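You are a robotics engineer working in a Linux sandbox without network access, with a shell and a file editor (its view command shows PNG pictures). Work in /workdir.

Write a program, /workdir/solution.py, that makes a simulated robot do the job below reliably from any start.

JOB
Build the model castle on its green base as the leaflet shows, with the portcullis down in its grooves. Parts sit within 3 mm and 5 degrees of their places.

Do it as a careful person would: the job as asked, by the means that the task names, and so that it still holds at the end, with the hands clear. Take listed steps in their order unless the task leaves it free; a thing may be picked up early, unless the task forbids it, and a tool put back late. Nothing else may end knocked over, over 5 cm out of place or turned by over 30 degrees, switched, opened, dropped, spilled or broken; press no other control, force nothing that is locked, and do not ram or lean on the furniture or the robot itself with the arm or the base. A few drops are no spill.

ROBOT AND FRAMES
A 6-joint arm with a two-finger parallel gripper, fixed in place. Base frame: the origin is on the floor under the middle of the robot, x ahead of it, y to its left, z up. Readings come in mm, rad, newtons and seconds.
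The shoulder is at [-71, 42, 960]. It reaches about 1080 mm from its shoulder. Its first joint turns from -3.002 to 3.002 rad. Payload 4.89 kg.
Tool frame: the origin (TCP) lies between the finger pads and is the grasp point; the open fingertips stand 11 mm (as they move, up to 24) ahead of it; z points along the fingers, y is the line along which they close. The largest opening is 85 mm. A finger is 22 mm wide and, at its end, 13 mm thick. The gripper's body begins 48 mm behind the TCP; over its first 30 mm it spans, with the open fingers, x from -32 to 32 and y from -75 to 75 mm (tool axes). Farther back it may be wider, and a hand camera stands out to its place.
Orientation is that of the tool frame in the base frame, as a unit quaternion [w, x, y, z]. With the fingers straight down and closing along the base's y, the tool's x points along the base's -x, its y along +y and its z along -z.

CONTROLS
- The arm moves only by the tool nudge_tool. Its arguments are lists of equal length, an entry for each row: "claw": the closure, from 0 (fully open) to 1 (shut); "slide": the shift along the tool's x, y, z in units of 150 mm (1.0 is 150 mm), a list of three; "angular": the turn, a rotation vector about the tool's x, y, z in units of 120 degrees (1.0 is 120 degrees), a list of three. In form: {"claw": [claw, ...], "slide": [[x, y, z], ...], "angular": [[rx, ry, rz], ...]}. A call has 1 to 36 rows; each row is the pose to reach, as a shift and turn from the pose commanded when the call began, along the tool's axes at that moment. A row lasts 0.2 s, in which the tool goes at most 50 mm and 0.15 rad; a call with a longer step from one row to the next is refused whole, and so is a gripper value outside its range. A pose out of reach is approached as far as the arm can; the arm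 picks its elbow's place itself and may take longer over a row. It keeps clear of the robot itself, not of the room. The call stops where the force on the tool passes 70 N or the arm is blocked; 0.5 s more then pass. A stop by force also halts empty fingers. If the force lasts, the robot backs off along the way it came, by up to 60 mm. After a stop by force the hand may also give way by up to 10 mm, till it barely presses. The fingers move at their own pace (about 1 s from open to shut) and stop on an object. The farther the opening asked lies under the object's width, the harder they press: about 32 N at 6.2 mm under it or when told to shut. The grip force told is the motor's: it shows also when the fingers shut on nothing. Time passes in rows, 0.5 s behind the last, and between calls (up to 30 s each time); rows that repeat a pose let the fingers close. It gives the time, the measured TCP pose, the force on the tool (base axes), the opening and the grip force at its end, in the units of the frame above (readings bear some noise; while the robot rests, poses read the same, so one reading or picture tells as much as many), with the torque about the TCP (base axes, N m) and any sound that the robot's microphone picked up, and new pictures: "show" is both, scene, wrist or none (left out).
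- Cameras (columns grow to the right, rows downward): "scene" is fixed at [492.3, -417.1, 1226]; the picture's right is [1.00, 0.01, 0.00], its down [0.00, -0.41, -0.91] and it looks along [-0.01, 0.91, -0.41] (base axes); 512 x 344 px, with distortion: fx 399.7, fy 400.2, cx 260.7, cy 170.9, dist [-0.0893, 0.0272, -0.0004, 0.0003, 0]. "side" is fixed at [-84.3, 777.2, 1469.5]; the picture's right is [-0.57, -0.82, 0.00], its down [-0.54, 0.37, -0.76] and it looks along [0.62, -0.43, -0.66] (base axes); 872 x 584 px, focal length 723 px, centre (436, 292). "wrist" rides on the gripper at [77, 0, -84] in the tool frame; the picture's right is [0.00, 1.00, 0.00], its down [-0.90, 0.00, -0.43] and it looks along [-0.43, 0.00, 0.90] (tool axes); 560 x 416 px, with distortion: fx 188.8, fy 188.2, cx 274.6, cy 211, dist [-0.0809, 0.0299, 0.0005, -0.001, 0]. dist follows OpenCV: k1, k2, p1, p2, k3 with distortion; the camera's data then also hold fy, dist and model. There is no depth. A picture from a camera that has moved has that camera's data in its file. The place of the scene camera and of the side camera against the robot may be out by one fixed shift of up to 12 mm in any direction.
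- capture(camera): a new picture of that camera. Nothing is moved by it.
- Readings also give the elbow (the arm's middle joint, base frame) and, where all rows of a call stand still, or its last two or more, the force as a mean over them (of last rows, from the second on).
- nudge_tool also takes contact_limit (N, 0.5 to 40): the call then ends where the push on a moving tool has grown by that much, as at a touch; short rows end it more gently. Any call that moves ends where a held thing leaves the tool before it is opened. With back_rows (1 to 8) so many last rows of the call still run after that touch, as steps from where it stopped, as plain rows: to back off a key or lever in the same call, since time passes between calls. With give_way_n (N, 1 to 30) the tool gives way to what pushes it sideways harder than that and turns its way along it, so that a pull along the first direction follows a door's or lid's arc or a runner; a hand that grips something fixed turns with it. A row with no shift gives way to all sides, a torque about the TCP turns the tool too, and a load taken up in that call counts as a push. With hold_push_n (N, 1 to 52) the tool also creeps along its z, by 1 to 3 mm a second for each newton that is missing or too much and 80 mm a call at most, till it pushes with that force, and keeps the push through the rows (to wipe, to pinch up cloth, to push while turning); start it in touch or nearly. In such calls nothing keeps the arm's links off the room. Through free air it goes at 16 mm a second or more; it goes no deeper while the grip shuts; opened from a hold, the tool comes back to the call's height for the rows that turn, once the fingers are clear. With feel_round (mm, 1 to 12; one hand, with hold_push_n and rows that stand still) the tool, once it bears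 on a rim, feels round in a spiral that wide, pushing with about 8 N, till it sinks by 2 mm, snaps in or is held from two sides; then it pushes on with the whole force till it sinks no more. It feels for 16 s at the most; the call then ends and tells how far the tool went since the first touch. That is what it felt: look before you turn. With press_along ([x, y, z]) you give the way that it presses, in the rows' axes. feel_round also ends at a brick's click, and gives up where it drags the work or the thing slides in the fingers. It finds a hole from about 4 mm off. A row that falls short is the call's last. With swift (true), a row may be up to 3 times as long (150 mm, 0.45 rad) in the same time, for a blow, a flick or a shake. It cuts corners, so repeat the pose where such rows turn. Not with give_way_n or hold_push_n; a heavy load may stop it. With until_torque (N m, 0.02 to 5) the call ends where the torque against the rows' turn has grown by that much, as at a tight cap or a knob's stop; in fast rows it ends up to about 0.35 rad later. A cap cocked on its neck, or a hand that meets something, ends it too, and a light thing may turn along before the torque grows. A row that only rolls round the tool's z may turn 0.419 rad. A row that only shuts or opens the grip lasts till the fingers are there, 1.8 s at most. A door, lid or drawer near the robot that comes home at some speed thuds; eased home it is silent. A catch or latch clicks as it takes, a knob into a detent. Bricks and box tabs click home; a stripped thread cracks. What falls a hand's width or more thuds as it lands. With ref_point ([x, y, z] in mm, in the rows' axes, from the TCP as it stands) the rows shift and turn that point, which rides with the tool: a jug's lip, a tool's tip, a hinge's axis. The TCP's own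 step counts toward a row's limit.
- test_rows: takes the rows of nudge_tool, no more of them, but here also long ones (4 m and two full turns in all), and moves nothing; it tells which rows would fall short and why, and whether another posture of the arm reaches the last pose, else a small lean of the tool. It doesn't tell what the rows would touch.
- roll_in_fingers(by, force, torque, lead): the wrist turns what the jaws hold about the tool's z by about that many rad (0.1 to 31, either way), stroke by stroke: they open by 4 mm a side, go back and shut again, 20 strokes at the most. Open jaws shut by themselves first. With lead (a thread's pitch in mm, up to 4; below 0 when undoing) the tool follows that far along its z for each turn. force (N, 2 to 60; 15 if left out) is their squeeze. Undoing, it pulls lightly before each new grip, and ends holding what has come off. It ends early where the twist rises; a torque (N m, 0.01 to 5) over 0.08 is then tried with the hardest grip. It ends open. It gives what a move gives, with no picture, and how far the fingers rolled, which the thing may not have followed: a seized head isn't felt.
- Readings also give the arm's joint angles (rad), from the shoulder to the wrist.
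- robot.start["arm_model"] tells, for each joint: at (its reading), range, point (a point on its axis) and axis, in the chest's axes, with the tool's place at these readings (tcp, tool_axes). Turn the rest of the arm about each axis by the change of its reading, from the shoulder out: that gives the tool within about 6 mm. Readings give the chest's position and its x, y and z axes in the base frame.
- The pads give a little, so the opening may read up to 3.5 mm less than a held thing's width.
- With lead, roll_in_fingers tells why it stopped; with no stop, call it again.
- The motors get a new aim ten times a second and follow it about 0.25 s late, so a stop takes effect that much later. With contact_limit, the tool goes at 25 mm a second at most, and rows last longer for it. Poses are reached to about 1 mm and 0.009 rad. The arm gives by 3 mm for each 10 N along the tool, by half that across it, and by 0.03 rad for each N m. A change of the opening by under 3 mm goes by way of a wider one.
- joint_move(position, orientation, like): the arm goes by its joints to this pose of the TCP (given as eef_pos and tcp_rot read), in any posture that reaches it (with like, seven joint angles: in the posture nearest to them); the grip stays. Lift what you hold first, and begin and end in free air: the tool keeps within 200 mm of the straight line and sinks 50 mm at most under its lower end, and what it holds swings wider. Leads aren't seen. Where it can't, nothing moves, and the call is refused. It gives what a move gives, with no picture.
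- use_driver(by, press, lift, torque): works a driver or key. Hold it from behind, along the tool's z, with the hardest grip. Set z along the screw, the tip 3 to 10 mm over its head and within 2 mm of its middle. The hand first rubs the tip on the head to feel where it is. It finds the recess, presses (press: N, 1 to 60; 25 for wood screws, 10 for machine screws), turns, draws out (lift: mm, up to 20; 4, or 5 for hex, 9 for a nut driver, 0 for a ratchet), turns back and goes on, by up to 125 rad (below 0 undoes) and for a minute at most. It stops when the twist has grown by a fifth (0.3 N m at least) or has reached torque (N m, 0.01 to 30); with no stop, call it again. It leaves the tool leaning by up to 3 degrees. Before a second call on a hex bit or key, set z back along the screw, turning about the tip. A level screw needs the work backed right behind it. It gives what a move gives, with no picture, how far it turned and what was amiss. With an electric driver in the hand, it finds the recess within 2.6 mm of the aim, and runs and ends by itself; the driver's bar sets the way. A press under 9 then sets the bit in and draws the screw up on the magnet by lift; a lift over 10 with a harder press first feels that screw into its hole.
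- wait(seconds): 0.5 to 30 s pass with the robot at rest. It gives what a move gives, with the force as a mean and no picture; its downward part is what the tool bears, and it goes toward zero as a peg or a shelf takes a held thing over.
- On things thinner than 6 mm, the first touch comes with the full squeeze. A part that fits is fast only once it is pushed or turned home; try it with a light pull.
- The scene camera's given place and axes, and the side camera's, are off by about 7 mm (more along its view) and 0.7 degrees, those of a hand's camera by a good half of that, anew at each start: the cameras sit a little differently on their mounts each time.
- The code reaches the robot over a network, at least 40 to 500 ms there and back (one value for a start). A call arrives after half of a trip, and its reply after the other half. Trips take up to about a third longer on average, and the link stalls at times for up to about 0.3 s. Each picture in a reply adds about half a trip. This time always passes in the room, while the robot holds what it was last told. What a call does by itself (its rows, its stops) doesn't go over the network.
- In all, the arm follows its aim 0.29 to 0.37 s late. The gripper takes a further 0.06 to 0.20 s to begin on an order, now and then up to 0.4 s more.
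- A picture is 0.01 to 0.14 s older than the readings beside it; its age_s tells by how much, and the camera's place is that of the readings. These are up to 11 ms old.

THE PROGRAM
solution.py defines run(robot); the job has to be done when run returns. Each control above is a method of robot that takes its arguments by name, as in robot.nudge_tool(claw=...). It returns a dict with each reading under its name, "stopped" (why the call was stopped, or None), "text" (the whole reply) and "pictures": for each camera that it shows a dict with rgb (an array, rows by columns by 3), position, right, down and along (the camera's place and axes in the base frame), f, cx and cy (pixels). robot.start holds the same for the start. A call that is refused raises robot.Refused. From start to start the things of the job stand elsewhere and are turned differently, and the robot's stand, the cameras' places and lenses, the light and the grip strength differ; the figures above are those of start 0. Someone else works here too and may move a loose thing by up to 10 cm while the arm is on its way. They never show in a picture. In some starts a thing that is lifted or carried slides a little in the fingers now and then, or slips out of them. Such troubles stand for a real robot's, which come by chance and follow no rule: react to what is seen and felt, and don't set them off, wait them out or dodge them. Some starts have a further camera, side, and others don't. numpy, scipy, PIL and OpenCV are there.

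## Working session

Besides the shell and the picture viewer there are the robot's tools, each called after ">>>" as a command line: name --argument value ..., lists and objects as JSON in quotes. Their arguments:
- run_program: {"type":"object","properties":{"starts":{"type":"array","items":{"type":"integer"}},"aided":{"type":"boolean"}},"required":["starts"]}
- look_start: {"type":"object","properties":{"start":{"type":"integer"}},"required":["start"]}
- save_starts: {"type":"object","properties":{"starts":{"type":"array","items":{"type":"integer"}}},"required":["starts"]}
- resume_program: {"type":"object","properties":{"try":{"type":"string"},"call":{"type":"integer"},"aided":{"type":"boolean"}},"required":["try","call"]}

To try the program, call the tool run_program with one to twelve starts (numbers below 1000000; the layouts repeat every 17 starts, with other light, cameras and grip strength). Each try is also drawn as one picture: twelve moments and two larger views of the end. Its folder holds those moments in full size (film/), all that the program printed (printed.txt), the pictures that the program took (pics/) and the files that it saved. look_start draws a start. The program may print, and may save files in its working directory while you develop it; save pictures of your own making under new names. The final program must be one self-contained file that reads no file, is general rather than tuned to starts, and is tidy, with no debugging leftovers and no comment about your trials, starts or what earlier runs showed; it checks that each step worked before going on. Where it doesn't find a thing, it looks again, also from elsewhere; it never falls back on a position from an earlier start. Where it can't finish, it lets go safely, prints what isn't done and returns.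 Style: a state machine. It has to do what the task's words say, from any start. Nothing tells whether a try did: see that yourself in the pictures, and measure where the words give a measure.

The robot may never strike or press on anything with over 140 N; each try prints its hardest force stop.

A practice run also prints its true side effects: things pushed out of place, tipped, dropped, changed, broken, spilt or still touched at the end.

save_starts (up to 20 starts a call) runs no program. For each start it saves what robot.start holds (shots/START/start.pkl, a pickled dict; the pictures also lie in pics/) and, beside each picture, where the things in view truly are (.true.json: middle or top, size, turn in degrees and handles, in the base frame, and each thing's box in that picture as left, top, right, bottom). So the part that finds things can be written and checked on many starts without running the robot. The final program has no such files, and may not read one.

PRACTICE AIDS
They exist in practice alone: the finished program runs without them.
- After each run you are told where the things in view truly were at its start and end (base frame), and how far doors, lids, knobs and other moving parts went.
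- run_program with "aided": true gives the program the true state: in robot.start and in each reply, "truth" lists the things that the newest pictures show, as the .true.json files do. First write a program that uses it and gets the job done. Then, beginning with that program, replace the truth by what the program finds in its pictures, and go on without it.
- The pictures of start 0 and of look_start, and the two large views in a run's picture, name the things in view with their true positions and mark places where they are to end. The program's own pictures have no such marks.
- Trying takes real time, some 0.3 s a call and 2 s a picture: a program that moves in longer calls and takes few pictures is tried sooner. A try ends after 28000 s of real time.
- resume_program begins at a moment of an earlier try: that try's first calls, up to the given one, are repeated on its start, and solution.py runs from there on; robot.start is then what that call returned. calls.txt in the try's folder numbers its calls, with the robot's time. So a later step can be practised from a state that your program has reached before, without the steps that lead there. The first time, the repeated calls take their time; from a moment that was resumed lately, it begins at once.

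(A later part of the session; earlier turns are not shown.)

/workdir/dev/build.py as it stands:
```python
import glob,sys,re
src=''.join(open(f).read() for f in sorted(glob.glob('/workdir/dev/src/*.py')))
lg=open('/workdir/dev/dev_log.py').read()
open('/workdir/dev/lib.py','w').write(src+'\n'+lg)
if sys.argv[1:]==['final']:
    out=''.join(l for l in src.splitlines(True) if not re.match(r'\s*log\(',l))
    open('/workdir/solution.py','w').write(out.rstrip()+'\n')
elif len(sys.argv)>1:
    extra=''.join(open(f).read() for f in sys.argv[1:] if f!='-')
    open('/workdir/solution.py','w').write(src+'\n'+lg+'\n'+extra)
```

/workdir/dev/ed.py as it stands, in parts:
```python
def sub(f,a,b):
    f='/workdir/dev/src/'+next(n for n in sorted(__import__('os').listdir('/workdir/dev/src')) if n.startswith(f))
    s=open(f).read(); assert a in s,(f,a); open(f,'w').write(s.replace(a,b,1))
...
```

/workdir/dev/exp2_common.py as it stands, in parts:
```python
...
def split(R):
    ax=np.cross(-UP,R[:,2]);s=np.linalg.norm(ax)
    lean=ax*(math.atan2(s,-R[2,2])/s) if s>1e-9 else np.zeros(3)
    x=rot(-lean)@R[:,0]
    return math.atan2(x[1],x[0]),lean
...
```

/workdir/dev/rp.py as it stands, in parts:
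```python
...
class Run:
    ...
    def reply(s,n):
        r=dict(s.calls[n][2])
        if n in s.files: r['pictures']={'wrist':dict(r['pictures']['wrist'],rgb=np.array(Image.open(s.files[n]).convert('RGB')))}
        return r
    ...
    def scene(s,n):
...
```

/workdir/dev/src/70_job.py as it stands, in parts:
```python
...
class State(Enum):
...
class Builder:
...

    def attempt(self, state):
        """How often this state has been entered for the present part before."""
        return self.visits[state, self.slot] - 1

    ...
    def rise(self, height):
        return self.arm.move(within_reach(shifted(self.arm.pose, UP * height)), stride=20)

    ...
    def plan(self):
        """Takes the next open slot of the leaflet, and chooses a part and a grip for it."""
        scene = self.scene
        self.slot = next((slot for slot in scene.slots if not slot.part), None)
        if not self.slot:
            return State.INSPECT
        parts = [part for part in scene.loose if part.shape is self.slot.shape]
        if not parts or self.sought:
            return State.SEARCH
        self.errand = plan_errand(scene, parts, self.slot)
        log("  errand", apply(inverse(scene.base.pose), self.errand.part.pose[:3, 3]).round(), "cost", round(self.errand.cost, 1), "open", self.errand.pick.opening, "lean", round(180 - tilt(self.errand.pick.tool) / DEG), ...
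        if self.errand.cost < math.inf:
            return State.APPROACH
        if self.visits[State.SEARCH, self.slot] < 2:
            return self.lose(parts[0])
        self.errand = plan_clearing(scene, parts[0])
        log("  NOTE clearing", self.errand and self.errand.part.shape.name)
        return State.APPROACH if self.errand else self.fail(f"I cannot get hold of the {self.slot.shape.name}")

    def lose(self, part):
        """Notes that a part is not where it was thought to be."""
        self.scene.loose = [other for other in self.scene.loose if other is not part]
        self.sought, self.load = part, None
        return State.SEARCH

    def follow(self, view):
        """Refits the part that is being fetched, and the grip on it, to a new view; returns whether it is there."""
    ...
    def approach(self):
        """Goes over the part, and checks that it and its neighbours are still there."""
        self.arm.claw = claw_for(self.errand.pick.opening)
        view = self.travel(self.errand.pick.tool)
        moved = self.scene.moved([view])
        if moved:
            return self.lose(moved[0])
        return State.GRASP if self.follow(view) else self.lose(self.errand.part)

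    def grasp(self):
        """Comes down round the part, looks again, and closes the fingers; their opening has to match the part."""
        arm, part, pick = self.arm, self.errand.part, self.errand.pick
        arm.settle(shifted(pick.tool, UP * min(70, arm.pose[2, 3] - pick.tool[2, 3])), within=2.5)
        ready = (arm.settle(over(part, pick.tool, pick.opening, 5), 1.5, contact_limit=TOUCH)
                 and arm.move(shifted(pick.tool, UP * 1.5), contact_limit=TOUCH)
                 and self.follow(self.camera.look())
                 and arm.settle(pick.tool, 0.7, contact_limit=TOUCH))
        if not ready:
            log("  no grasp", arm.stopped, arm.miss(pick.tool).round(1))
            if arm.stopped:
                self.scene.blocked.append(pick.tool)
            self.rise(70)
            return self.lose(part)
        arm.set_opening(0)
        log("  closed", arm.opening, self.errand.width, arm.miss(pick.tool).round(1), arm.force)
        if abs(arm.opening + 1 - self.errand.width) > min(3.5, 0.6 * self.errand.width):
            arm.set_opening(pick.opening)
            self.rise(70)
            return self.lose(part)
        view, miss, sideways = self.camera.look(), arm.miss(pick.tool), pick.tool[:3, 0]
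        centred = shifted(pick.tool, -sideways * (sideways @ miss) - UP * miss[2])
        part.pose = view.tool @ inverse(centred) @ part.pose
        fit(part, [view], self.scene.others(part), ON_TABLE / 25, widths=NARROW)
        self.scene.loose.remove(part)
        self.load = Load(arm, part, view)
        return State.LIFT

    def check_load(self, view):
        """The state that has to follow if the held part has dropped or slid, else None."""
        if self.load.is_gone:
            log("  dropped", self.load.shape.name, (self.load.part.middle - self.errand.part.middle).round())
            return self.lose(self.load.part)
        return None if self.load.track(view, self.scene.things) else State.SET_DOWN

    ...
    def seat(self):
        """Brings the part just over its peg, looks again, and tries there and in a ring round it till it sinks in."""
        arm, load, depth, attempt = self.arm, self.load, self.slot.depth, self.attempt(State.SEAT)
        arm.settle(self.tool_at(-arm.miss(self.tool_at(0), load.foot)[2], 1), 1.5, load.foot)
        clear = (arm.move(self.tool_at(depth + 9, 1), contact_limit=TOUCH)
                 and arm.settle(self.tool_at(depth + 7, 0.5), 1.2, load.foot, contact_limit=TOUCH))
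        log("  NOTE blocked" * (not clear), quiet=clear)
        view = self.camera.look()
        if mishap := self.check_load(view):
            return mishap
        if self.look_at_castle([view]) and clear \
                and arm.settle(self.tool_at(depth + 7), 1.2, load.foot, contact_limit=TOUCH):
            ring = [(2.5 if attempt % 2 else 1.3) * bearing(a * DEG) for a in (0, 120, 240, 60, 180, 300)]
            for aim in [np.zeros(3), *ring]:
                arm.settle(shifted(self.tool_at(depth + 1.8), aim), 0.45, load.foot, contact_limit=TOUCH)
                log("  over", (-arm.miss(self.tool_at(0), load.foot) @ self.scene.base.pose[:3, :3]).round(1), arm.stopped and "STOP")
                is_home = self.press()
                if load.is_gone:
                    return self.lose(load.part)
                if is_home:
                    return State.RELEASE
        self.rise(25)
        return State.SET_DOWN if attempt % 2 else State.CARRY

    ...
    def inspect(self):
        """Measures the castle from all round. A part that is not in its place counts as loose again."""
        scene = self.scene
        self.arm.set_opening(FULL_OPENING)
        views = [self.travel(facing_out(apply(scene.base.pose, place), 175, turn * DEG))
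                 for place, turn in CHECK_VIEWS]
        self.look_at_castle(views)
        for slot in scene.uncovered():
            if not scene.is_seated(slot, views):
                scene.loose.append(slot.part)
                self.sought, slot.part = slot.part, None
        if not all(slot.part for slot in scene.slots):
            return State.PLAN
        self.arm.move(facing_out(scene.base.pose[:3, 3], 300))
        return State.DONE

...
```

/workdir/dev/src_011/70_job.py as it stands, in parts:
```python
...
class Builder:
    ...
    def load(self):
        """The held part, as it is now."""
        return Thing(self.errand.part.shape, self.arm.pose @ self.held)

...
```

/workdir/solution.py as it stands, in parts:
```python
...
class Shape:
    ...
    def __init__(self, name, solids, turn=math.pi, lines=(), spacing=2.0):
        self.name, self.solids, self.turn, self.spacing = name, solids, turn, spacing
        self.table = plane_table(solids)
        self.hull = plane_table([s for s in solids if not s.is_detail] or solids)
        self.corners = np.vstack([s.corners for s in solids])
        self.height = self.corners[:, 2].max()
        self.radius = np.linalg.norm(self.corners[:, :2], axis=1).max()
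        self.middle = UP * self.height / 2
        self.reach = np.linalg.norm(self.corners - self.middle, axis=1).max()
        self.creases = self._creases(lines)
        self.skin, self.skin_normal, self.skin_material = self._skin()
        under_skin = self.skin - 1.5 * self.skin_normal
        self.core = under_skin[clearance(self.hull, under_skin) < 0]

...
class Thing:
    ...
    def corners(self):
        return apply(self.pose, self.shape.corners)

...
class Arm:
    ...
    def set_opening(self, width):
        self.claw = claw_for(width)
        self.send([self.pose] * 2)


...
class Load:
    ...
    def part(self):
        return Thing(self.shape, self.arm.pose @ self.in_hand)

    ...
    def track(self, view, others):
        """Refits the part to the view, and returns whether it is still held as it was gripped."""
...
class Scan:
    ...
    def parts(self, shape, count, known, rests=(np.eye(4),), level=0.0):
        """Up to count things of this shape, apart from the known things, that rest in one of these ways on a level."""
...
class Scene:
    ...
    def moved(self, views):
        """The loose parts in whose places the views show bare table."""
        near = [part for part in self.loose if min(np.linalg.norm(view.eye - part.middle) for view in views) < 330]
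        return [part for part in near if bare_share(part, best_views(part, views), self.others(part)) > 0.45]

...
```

```bash
cd /workdir/dev; cat src/65_plan.py; cat stress4.py; cat st2.py; cat ed.py
```

```text
# ---------------------------------------------------------------- choosing grips and ways

@dataclass
class Pinch:
    """Where an upright shape is held: its width and height there, and how far the fingertips reach past that."""
    width: float
    height: float
    depth: float
    offsets: tuple = (0,)
    yaws: tuple = (0,)


PINCHES = {KEEP: Pinch(42, 54, 14, (0, -12, 12)), TALL_DRUM: Pinch(40, 36, 14), SHORT_DRUM: Pinch(41, 21, 14),
           LONG_WALL: Pinch(14, 24, 13, (0, -20, 20, -45, 45)), SHORT_WALL: Pinch(14, 24, 13, (0, -15, 15, -30, 30)),
           PIER: Pinch(18, 36, 14, (0, -5, 5, -15, 15), (0, math.pi)), PORTCULLIS: Pinch(4, 38, 14),
           LINTEL: Pinch(24, 12, 9, (0, -15, 15, -30, 30)), BATTLEMENT: Pinch(45, 9, 6.3), CONE: Pinch(44, 9, 6.3),
           ROOF: Pinch(48, 9, 6.3), TURRET: Pinch(22, 17, 12)}
POINTED = (CONE, TURRET)  # these can't be held by their ends
LEANS = np.array([0, -8, 8, -16, 16, -24, 24, -32, 32, -40, 40, -48, 48, -55, 55]) * DEG


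@dataclass
class Grip:
    """The tool's pose in a part's frame, and the part's width between the fingers."""
    tool: np.ndarray
    width: float
    cost: float = 0.0


@dataclass
class Stance:
    """A pose of the tool at a part, with the opening at which it comes and goes."""
    tool: np.ndarray
    opening: float
    cost: float


NO_STANCE = Stance(np.eye(4), 0, math.inf)
cost_of = attrgetter("cost")


@lru_cache
def grips(shape):
    """The ways to hold an upright shape. A leaning hand holds it nearer the pads' low edge, to clear the table."""
    pinch, found = PINCHES[shape], []
    hand = hand_skin(round(pinch.width + 4))
    for yaw, offset, lean, shorter in product(pinch.yaws, pinch.offsets, LEANS, (0, 5) if pinch.depth > 10 else (0,)):
        for aside in (0, 5):
            deepest = (pinch.height - 2.5 - (11 - aside) * abs(math.sin(lean))) / math.cos(lean)
            depth = min(pinch.depth - shorter, deepest)
            contact = downward((offset, 0, pinch.height), yaw) @ pose(axes=rotation([0, lean, 0]))
            tool = contact @ pose((math.copysign(aside, lean), 0, depth - tip_ahead(pinch.width)))
            if depth > 3.8 and clearance(shape.table, apply(tool, hand)).min() > 1:
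                found.append(Grip(tool, pinch.width, 4 * abs(lean) + abs(offset) / 30 + aside / 5 + shorter / 5))
                break
    return sorted(found, key=cost_of)


def quarter_turns(shape, axes, angles=(-math.pi / 2, math.pi / 2)):
    """The quarter turns of a resting shape about its level axes that the fingers can span: axis, angle, new axes."""
    spans = np.ptp(shape.corners, axis=0)
    return [(axis, angle, rotation(axes[:, axis] * angle) @ axes) for axis in range(2 if shape in POINTED else 3)
            for angle in angles if abs(axes[2, axis]) < 0.1 and spans[axis] < FULL_OPENING - 4]


def turns_to_stand(shape, axes, limit=2):
    """How many quarter turns set a resting shape on its foot, or so nearly that it settles there."""
    if axes[2, 2] > 0.8:
        return 0
    further = [turns_to_stand(shape, new, limit - 1) for _, _, new in quarter_turns(shape, axes) if limit]
    return 1 + min(further, default=math.inf)


def squared(shape, axes):
    """The axes nearest to these with which the shape rests on a level surface."""
    up = max([*np.eye(3), *-np.eye(3), *(rest[2, :3] for rest in rests_of(shape))], key=axes[2].dot)
    return axes @ rotation(turn_onto(up, axes[2]))


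def pad_cover(face, tips):
    """How fully a pad bears on a face, given by its points, for each place of the fingertip (both in x and z)."""
    off = face - tips[:, None]
    return np.minimum(((abs(off[..., 0]) < 9.5) & (abs(off[..., 1] + 17) < 14)).sum(1) / min(len(face), 14), 1)


def plate_grips(shape, axes, axis, angle):
    """Like turning_grips, for a plate that lies flat: the pads' ends or corners take it just over the table."""
    across, down, width = np.eye(3)[axis], -axes[2], np.ptp(shape.corners[:, axis])
    for side, bias in product((-1, 1), np.array([-7, 0, 7] if angle else [0]) * DEG):
        ahead = rotation(across * (bias - angle / 2)) @ down
        contact = shape.middle + down * ((shape.corners @ down).max() - 0.4) - 17 * (ahead - down * (ahead @ down))
        frame = pose(contact, np.c_[np.cross(side * across, ahead), side * across, ahead])
        corner = 11 * np.sign(round(frame[:3, 0] @ down, 2))
        yield Grip(frame @ pose((-corner, 0, -tip_ahead(width))), width, 8 * abs(bias) + 3 * (corner > 0))


def turning_grips(shape, axes, axis, angle):
    """The ways to hold a resting shape across one of its axes, aslant, so that the hand can turn it by the angle.

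    Those that are deep, near the middle and have the camera on top are preferred.
    """
    if np.ptp(shape.corners @ axes[2]) < 6:
        yield from plate_grips(shape, axes, axis, angle)
        return
    rests = [resting(shape, axes), resting(shape, rotation(axes[:, axis] * angle) @ axes)]
    low, high = shape.corners[:, axis].min(), shape.corners[:, axis].max()
    faces = [shape.skin[abs(shape.skin[:, axis] - end) < 1.5] for end in (low, high)]
    width, across = high - low, np.eye(3)[axis]
    length = max(np.diag(np.ptp(shape.corners, axis=0) * (1 - across)), key=sum)
    hand = hand_skin(round(width + 3)) - UP * tip_ahead(width)
    tips = np.array(list(product(np.arange(-shape.reach, shape.reach, 2.0), repeat=2)))
    for side, bias in product((-1, 1), np.array([-7, 0, 7] if angle else [-40, -20, 0, 20, 40]) * DEG):
        ahead = rotation(across * (bias - angle / 2)) @ -axes[2]
        frame = pose(shape.middle + across * ((low + high) / 2 - shape.middle[axis]),
                     np.c_[np.cross(side * across, ahead), side * across, ahead])
        bare = 1 - np.minimum(*(pad_cover(apply(inverse(frame), face)[:, ::2], tips) for face in faces))
        lowest = np.minimum(*(apply(rest @ frame, hand)[:, 2].min() + tips @ (rest @ frame)[2, :3:2] for rest in rests))
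        usable, taken = np.flatnonzero((bare < 0.75) & (lowest > 1.6)), set()
        awkward = 8 * abs(bias) + 3 * (axes[2] @ frame[:3, 0] < -0.3)
        for offset, depth in product((0, -0.17, 0.17, -0.35, 0.35), (10, -6)):
            misses = 4 * bare + np.linalg.norm(tips - [0, depth] - offset * length @ frame[:3, :3:2], axis=1) / 25
            for i in usable[np.argsort(misses[usable])[:40]]:
                tip = frame @ pose((tips[i, 0], 0, tips[i, 1]))
                if clearance(shape.hull, apply(tip, hand)).min() > 1:
                    if i not in taken:
                        cost = 4 * bare[i] + np.linalg.norm(tips[i] - [0, 10]) / 10 + awkward
                        yield Grip(tip @ pose(-UP * tip_ahead(width)), width, cost)
                    taken.add(i)
                    break


def righting_grips(shape, axes):
    """The grips that turn a fallen shape nearer to standing, best first, each with the axes that it then has."""
    pairs = [(grip, new) for axis, angle, new in quarter_turns(shape, axes)
             if turns_to_stand(shape, new, 1) < turns_to_stand(shape, axes)
             for grip in turning_grips(shape, axes, axis, angle)]
    return sorted(pairs, key=lambda pair: pair[0].cost)


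def lifting_grips(shape, axes):
    """The grips by which a fallen shape can be moved as it lies, each with its axes."""
    return [(grip, axes) for axis, _, _ in quarter_turns(shape, axes, [0])
            for grip in turning_grips(shape, axes, axis, 0)]


def symmetries(shape):
    period = shape.turn or 15 * DEG
    return [upright(0, 0, 0, period * k) for k in range(round(2 * math.pi / period))]


class Room:
    """How much level room there is round points near a place: to the known things, and to the clutter."""
    LEVELS = np.r_[0:140:4, 140:281:20]

    def __init__(self, scene, place, without=None):
        self.chart, self.table, self.skyline = scene.chart_around(place, 240, 1.5), scene.table, scene.skyline()
        self.blocked = scene.blocked
        self.fields = np.array([[distance_to(heights > level, self.chart) for level in self.LEVELS]
                                for heights in scene.heights(self.chart, without)], np.float16)

    def around(self, points):
        x, y = np.clip(np.round(self.chart.cells(points)), 0, self.chart.size[0] - 1).astype(int).T
        level = np.searchsorted(self.LEVELS, points[:, 2] - self.table - 1.5) - 1
        return np.where(level < 0, 0, self.fields[:, np.maximum(level, 0), y, x]).min(1).astype(float)

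    def stance(self, tool, width, via=(0, 0, 0)):
        """How good the tool's pose is for closing or opening the fingers on a part of this width."""
        arm, best = Posture(tool), NO_STANCE
        if not (arm.is_possible and reachable(shifted(tool, UP * 70)) and -tool[2, 2] > math.cos(MAX_LEAN)) \
                or self.skyline(arm.underside()).max() > 0:
            return best
        strain = 0.3 * (arm.roll / 2) ** 2 + 2 * (abs(arm.roll) > 2.7) + max(0, arm.stretch - 785) / 12
        strain += 8 * sum(gap(tool, other) < 10 and angle_between(tool, other) < 20 * DEG for other in self.blocked)
        for margin in (11, 7.5, 4.5, 2):
            opening = min(FULL_OPENING, round(width + 2 * margin))
            known, clutter = self.around(apply(tool, hand_skin(opening)))
            if np.any(via):
                known = min(known, self.around(apply(shifted(tool, via), hand_skin(round(width))))[0])
            cost = strain + 22 / min(margin, known + 0.01) + 10 / max(min(clutter, 15), 2)
            if known > 1.4 and cost <= best.cost:
                best = Stance(tool, opening, cost)
            if min(known, clutter) > margin:
                break
        return best

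    def best_stance(self, place, shape, grip, via=(0, 0, 0)):
        """The best stance for this grip on a shape at a place, among the turns that leave the shape as it is."""
        return min((self.stance(place @ turn @ grip.tool, grip.width, via) for turn in symmetries(shape)), key=cost_of)


@dataclass
class Errand:
    """A part to fetch, and how. With a rest, it is first to be set down again, resting so."""
    part: Thing
    pick: Stance
    width: float
    cost: float
    rest: np.ndarray = None
    views: list = field(default_factory=list)


DETOUR = 18.0  # the cost of setting a part down and gripping it anew


def plan_errand(scene, parts, slot):
    """The best way to take one of the parts: straight to the slot, or else to a better place and pose on the table."""
    place, shape = scene.place_of(slot), slot.shape
    room, via = Room(scene, place[:3, 3]), scene.base.pose[:3, :3] @ slot.via
    place_costs = [room.best_stance(place, shape, grip, via).cost for grip in grips(shape)]
    detour = min(place_costs) + DETOUR
    errands = [Errand(parts[0], NO_STANCE, 0, math.inf)]
    for part in parts:
        room, way = Room(scene, part.middle, without=part), gap(part.pose, place) / 80
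        axes = squared(shape, part.pose[:3, :3])
        if turns_to_stand(shape, axes):
            for grip, new in righting_grips(shape, axes) + lifting_grips(shape, axes):
                pick = room.stance(part.pose @ grip.tool, grip.width)
                cost = way + grip.cost + pick.cost + detour + DETOUR * turns_to_stand(shape, new)
                errands.append(Errand(part, pick, grip.width, cost, resting(shape, new)))
            continue
        for grip, place_cost in zip(grips(shape), place_costs):
            cost = way + grip.cost + min(place_cost, detour)
            if cost < min(map(cost_of, errands)):
                pick, rest = room.best_stance(part.pose, shape, grip), np.eye(4) if place_cost > detour else None
                errands.append(Errand(part, pick, grip.width, cost + pick.cost, rest))
    return min(errands, key=cost_of)


def plan_clearing(scene, part):
    """An errand, if there is one, that moves the nearest of a part's loose neighbours out of the way."""
    gaps = {other: clearance(other.shape.hull, apply(inverse(other.pose), part.skin)).min()
            for other in scene.loose if other is not part and other.shape is not PORTCULLIS}
    for other in sorted((other for other in gaps if gaps[other] < 45), key=gaps.get):
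        slot = next(slot for slot in scene.slots if slot.shape is other.shape and not slot.part)
        errand = plan_errand(scene, [other], slot)
        if errand.cost < math.inf:
            return errand if errand.rest is not None else replace(errand, rest=np.eye(4))
    return None


def free_spots(scene, part, count):
    """The roomiest spots on the table that are near a part and well within reach."""
    places = scene.chart.places(scene.chart.all_cells())
    room = distance_to((np.maximum(*scene.heights(scene.chart)) > 1) | (scene.table_top == 0), scene.chart)
    merit = np.minimum(room, part.shape.reach + 35) - 0.05 * np.linalg.norm(places - part.middle, axis=2) \
        - 0.3 * np.maximum(np.linalg.norm((places - FIRST_AXIS) * LEVEL, axis=2) - 680, 0) - 999 * (room < 12)
    for _ in range(count):
        cell = cv2.minMaxLoc(merit)[3]
        yield scene.chart.places(cell)
        cv2.circle(merit, cell, 25, -999, -1)


def plan_set_down(scene, load, rest, urgent):
    """The stance and the place for putting the held part down, resting so: on a free spot, if urgent a near one."""
    part, grip = load.part, load.grip
    if part.shape is PORTCULLIS and scene.holder:
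        place = shifted(scene.holder.pose, UP * HOLDER_FLOOR)
        stance = Room(scene, place[:3, 3]).best_stance(place, PORTCULLIS, grip)
        if stance.cost < math.inf:
            return stance, stance.tool @ load.in_hand
    below = np.r_[part.middle[:2], scene.table]
    spots = [below] if urgent and sample(scene.table_top, scene.chart.cells(below)) else []
    hand = np.vstack([hand_skin(round(grip.width)), hand_skin(min(FULL_OPENING, round(grip.width + 22)))])
    spare = max(0, 2.0 - apply(rest @ grip.tool, hand)[:, 2].min())
    onward, choices = righting_grips(part.shape, rest[:3, :3]), [(NO_STANCE, rest)]
    for spot in [*spots, *free_spots(scene, part, 4 if urgent else 8)]:
        room = Room(scene, spot)
        for turn in np.arange(-180, 180, 15) * DEG:
            place = upright(*spot, heading(part.pose @ inverse(rest)) + turn) @ rest
            stance = room.stance(shifted(place @ grip.tool, UP * spare), grip.width)
            free = room.around(apply(place, part.shape.skin) + 3 * UP).min()
            if free > 2.5 and stance.cost < math.inf:
                effort = (np.linalg.norm(spot - below) + 60 * abs(turn)) * (0.2 if urgent else 0.003)
                next_costs = (g.cost + room.stance(place @ g.tool, g.width).cost for g, _ in onward[:12])
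                effort += next(filter(math.isfinite, next_costs), 99 * bool(onward))
                choices.append((Stance(stance.tool, stance.opening, stance.cost + 60 / min(free, 30) + effort), place))
    return min(choices, key=lambda choice: choice[0].cost)


def plan_way(scene, start, goal, body, floor, margin, inland=0.0):
    """Poses over everything from above start to above goal, for the points of body (in the tool's frame).

    The body stays floor over the table and margin over things. The way bends round the leaflets where that keeps it
    lower, but only so far as it stays inland of the kit's border.
    """
    skyline, border, ways = scene.skyline(floor - margin), distance_to(scene.table_top == 0, scene.chart), []
    for end, back in product((start, goal), (0, 90, 180)):
        bend = shifted(end, -back * scene.chart.origin[:3, 1])
        poses = [start, *(between(start, bend, 14) + between(bend, goal, 14) if back else between(start, goal, 14))]
        rises = [max(0, skyline(apply(p, body)).max() + margin, skyline(Posture(p).underside()).max() + 8)
                 for p in poses]
        needs = np.array([p[2, 3] for p in poses]) + rises
        needs = np.minimum(np.maximum.accumulate(needs), np.maximum.accumulate(needs[::-1])[::-1])
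        along = np.r_[0, np.cumsum([gap(p, q) + 60 * angle_between(p, q) for p, q in zip(poses, poses[1:])])]
        levels = (needs - 0.6 * np.abs(along[:, None] - along)).max(1)
        poses = [shifted(p, UP * (level - p[2, 3])) for p, level in zip(poses, levels)]
        drawn_in = max(gap(p, within_reach(p)) for p in poses)
        outward = max(0, inland - sample(border, scene.chart.cells(bend[:3, 3]))) if back else 0
        ways.append((levels.max() + 0.25 * along[-1] + 8 * (drawn_in + outward)
                     + 1000 * (not all(reachable(within_reach(p)) for p in poses)), poses))
    return [within_reach(p) for p in min(ways, key=lambda way: way[0])[1]]


import random
_B=Builder
class Builder(_B):
    """practice only: lets parts fall on the way, and skips a slot that fails"""
    P=0.3
    def travel(self,goal):
        if not hasattr(self,'rng'): self.rng=random.Random(int(abs(self.base.pose[0,3])*1000)); self.seen=set()
        arm=self.arm
        if self.load and self.slot not in self.seen and self.visits[State.CARRY,self.slot]:
            self.seen.add(self.slot)
            if self.rng.random()<(0.7 if self.slot.shape is PORTCULLIS else self.P):
                body=np.vstack([hand_skin(round(arm.opening))[::2],apply(self.load.in_hand,self.load.shape.skin[::3])])
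                way=plan_way(self.scene,arm.pose,goal,body,22,25,inland=80)
                L=np.cumsum([np.linalg.norm(a[:3,3]-b[:3,3]) for a,b in zip([arm.pose]+way,way)])
                k=min(int(np.searchsorted(L,self.rng.uniform(20,175))),len(way)-1)
                arm.move(*way[:k+1],stride=32,contact_limit=TOUCH)
                p=self.load.part; log('  STRESS drop',p.shape.name,'from',apply(inverse(self.base.pose),p.pose[:3,3]).round())
                arm.claw=claw_for(arm.opening+8); step=self.rng.choice([0,4,8])*unit(np.array([self.rng.gauss(0,1),self.rng.gauss(0,1),0]))
                arm.send([shifted(arm.pose,step*i) for i in (1,2,3)]); arm.set_opening(0)
                return self.camera.look()
        return _B.travel(self,goal)
    def search(self):
        nxt=_B.search(self)
        for p in self.scene.loose:
            if tilt(p.pose)>.2 or p.corners[:,2].min()>self.scene.table+5: log('  STRESS lying',p.shape.name,p.pose[2,:3].round(1),apply(inverse(self.base.pose),p.middle).round())
        return nxt
    def run(self):
        state = State.LOCATE
        while state is not State.DONE:
            log(f"[{self.robot.n}] {self.arm.reply['time']:.0f}s", state.name, self.slot and self.slot.shape.name, state=self)
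            self.visits[state, self.slot] += 1
            if self.visits[state, self.slot] > (7 if state is State.SEARCH else MAX_VISITS) and state is not State.PLAN:
                state = self.fail(f"I could not {state.value}")
            if state is State.GIVE_UP and self.slot:
                log('  STRESS FAIL',self.slot.shape.name,self.trouble)
                if self.load: self.set_down()
                if not self.load:
                    gone=[self.slot]
                    for s in self.scene.slots:
                        if any(o in gone for o in s.on): gone.append(s)
                    for s in gone: s.part=Thing(s.shape,upright(0,-2000,0)); s.skipped=True
                    self.sought=None; state=State.PLAN; continue
            if state is State.INSPECT and not self.slot: return
            state = getattr(self, state.name.lower())()
ONBASE=15

_missing=Scene.missing
Scene.missing=lambda s,shape:max(0,_missing(s,shape))
import sys,glob,re
for d in sorted(glob.glob(f'/workdir/runs/{sys.argv[1]}*')):
    L=open(d+'/out.txt').read().splitlines();print('==',d.split('/')[-1],L[-1]); ev=None;cur=''
    def flush():
        if ev: print('  ',ev[0],'|',' '.join(ev[1])[:330])
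    for l in L:
        if l.startswith('['):
            m=l.split();cur=m[0]
            if ev and m[2] in('SEARCH','SET_DOWN','INSPECT'): ev[1].append({'SEARCH':'S','SET_DOWN':'D','INSPECT':'I'}[m[2]]+m[0][1:-1])
            continue
        w=l.split()
        if l.startswith('  STRESS drop'): flush(); ev=(cur+' '+' '.join(w[2:]),[]); nm=l.split('drop ')[1].split(' from')[0]
        elif ev and l.startswith('  STRESS lying') and nm in l:
            s='lying'+' '.join(l.split(nm)[1].split())
            if s not in ev[1]: ev[1].append(s)
        elif 'STRESS FAIL' in l:
            if ev: ev[1].append('FAIL '+' '.join(w[2:])); flush(); ev=None
            else: print('  ',cur,l)
        elif ev and w and w[0]=='placed' and nm in l: ev[1].append('OK'); flush(); ev=None
        elif ev and w and w[0] in('no','SLID','dropped'): ev[1].append(w[0])
        elif 'Traceback' in l or 'Error' in l: print('  ',l)
    flush()
def sub(f,a,b):
    f='/workdir/dev/src/'+next(n for n in sorted(__import__('os').listdir('/workdir/dev/src')) if n.startswith(f))
    s=open(f).read(); assert a in s,(f,a); open(f,'w').write(s.replace(a,b,1))
def cut(f,a,b,new):
    f='/workdir/dev/src/'+next(n for n in sorted(__import__('os').listdir('/workdir/dev/src')) if n.startswith(f))
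    s=open(f).read(); i=s.index(a); j=s.index(b,i+1) if b else len(s); open(f,'w').write(s[:i]+new+s[j:])
```

```bash
cd /workdir/dev; python3 - <<'E'
from ed import *
f='70'
sub(f,'''    def attempt(self, state):''','''    def tell(self, part, news):
        print(f"{self.arm.reply['time']:.0f} s: the {part.shape.name} {news}.")

    def attempt(self, state):''')
sub(f,'''            return self.lose(parts[0])''','''            return self.lose(parts[0], "cannot be gripped where it seems to be")''')
sub(f,'''    def lose(self, part):
        """Notes that a part is not where it was thought to be."""
''','''    def lose(self, part, news):
        """Notes that a part is not where it was thought to be."""
        self.tell(part, news)
''')
sub(f,'''            return self.lose(moved[0])
        return State.GRASP if self.follow(view) else self.lose(self.errand.part)''','''            return self.lose(moved[0], "is gone from its place")
        return State.GRASP if self.follow(view) else self.lose(self.errand.part, "is not as it was seen")''')
sub(f,'''            self.rise(70)
            return self.lose(part)
        arm.set_opening(0)''','''            news = "could not be reached for a touch" if arm.stopped else "is not as it was seen"
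            self.rise(70)
            return self.lose(part, news)
        arm.set_opening(0)''')
sub(f,'''            self.rise(70)
            return self.lose(part)
        view, miss''','''            self.rise(70)
            return self.lose(part, "was not caught right by the fingers")
        view, miss''')
sub(f,'''            return self.lose(self.load.part)
        return None if self.load.track(view, self.scene.things) else State.SET_DOWN''','''            return self.lose(self.load.part, "has slipped out of the fingers")
        if not self.load.track(view, self.scene.things):
            self.tell(self.load.part, "has slid in the fingers")
            return State.SET_DOWN
        return None''')
sub(f,'''                    return self.lose(load.part)
                if is_home''','''                    return self.lose(load.part, "has slipped out of the fingers")
                if is_home''')
sub(f,'''                return self.lose(load.part)
            if touched''','''                return self.lose(load.part, "has slipped out of the fingers")
            if touched''')
sub(f,'''        self.rise(25)
        return State.SET_DOWN if attempt''','''        self.tell(load.part, "has not gone home")
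        self.rise(25)
        return State.SET_DOWN if attempt''')
sub(f,'''                scene.loose.append(slot.part)
''','''                self.tell(slot.part, "is not in its place")
                scene.loose.append(slot.part)
''')
sub(f,'"could not be reached for a touch"','"was not reached, as the hand touched something"')
E
grep -n "self.lose(" src/70_job.py
python3 build.py final; python3 -m pyflakes ../solution.py 2>&1 | head; awk 'length>120{print FILENAME": "FNR}' ../solution.py; grep -n "log(\|traceback" ../solution.py; wc ../solution.py
python3 - <<'E'
import ast,re
s=open('/workdir/solution.py').read(); t=ast.parse(s)
names=set()
for n in ast.walk(t):
    if isinstance(n,(ast.FunctionDef,ast.ClassDef)): names.add(n.name)
    if isinstance(n,ast.Name) and isinstance(n.ctx,ast.Store): names.add(n.id)
    if isinstance(n,ast.Attribute) and isinstance(n.ctx,ast.Store): names.add(n.attr)
    if isinstance(n,ast.alias): names.add(n.name.split('.')[-1] if not n.asname else n.asname)
print([n for n in names if len(re.findall(r'\b'+n+r'\b',s))<2])
E
cat dev_log.py
```

```text
194:            return self.lose(parts[0], "cannot be gripped where it seems to be")
222:            return self.lose(moved[0], "is gone from its place")
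223:        return State.GRASP if self.follow(view) else self.lose(self.errand.part, "is not as it was seen")
239:            return self.lose(part, news)
245:            return self.lose(part, "was not caught right by the fingers")
258:            return self.lose(self.load.part, "has slipped out of the fingers")
322:                    return self.lose(load.part, "has slipped out of the fingers")
379:                return self.lose(load.part, "has slipped out of the fingers")
python3.13: No module named pyflakes
387:        red, green, blue = np.log(np.asarray(picture["rgb"], np.float32) + 12).transpose(2, 0, 1)
  2148  14089 111607 ../solution.py
['radius', 'give_up', 'plan', 'grasp', 'locate', 'release', 'survey', 'inspect', 'approach']
import pickle, traceback, time as _time
np.set_printoptions(suppress=True, linewidth=200)
_OUT=[]
def truth_errors(job):
    tr=job.robot.truth; out=[]; sc=job.scene
    if not tr: return ''
    for t in tr:
        c=np.array(t['centre']); things=[p for p in sc.things if p.shape.name.split()[-1] in t['name'] and p.shape not in (ROOF,)]
        if not things: continue
        p=min(things,key=lambda p:np.linalg.norm(p.middle-c)); d=(c-p.middle)@sc.base.pose[:3,:3]
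        if np.linalg.norm(d)>2.2 or t.get('tilt',0)>3: out.append(f"{t['name']} {d.round()} tilt {t.get('tilt')}")
    return 'TRUTH '+'; '.join(out) if out else ''
_SNAP=[]
def snap(job,name):
    sc,cam=job.scene,job.camera; T=lambda t:t and (t.shape.name,t.pose.copy())
    d=dict(n=job.robot.n,state=name,mount=cam.mount,white=cam.white,bare=cam.bare,held=job.load and job.load.in_hand)
    if sc:
        d.update(origin=sc.chart.origin,base=sc.base.pose,built=[T(s.part) for s in sc.slots],loose=[T(t) for t in sc.loose],fixed=[T(t) for t in sc.fixed],
                 slot=job.slot and sc.slots.index(job.slot),part=job.errand and T(job.errand.part),pick=job.errand and job.errand.pick.tool,width=job.errand and job.errand.width)
        if name=='PLAN' and not any('clutter' in x for x in _SNAP): d.update(clutter=sc.clutter.astype(np.uint8),top=sc.table_top.copy())
    _SNAP.append(d)
def log(*a, quiet=False, state=None, truth=None):
    if not _OUT: _OUT.extend([open('out.txt','w'),open('all.txt','w')])
    if state is not None: snap(state,a[1])
    if truth is not None: a=a+(truth_errors(truth),)
    for f in _OUT[quiet:]: print(*a, file=f, flush=True)
class Spy:
    def __init__(s, robot):
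        s.r=robot; s.start=robot.start; s.Refused=robot.Refused; s.n=0; s.truth=robot.start.get('truth'); s.calls=[('start',{},s.strip(robot.start))]
    def strip(s,r):
        r=dict(r); r['pictures']={k:{a:b for a,b in v.items() if a!='rgb'} for k,v in (r.get('pictures') or {}).items()}; return r
    def __getattr__(s, name):
        def call(**kw):
            r=getattr(s.r,name)(**kw); s.n+=1; s.calls.append((name,kw,s.strip(r)))
            if r.get('truth'): s.truth=r['truth']
            return r
        return call
def run(robot):
    spy=Spy(robot); t0=_time.process_time()
    try: Builder(spy).run()
    except Exception: log(traceback.format_exc())
    finally:
        log('cpu',round(_time.process_time()-t0),'calls',spy.n); pickle.dump((spy.calls,_SNAP),open('calls.pkl','wb'))
```

```bash
cd /workdir/dev; grep -n "radius" src/*.py; python3 - <<'E'
from ed import *
sub('10','''        self.radius = np.linalg.norm(self.corners[:, :2], axis=1).max()
''','')
E
python3 build.py stress4.py; python3 -c "
import importlib.util,sys
sp=importlib.util.spec_from_file_location('s','/workdir/solution.py'); m=importlib.util.module_from_spec(sp); sys.modules['s']=m; sp.loader.exec_module(m); print('ok')"
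```

```text
src/10_shapes.py:76:        self.radius = np.linalg.norm(self.corners[:, :2], axis=1).max()
ok
```

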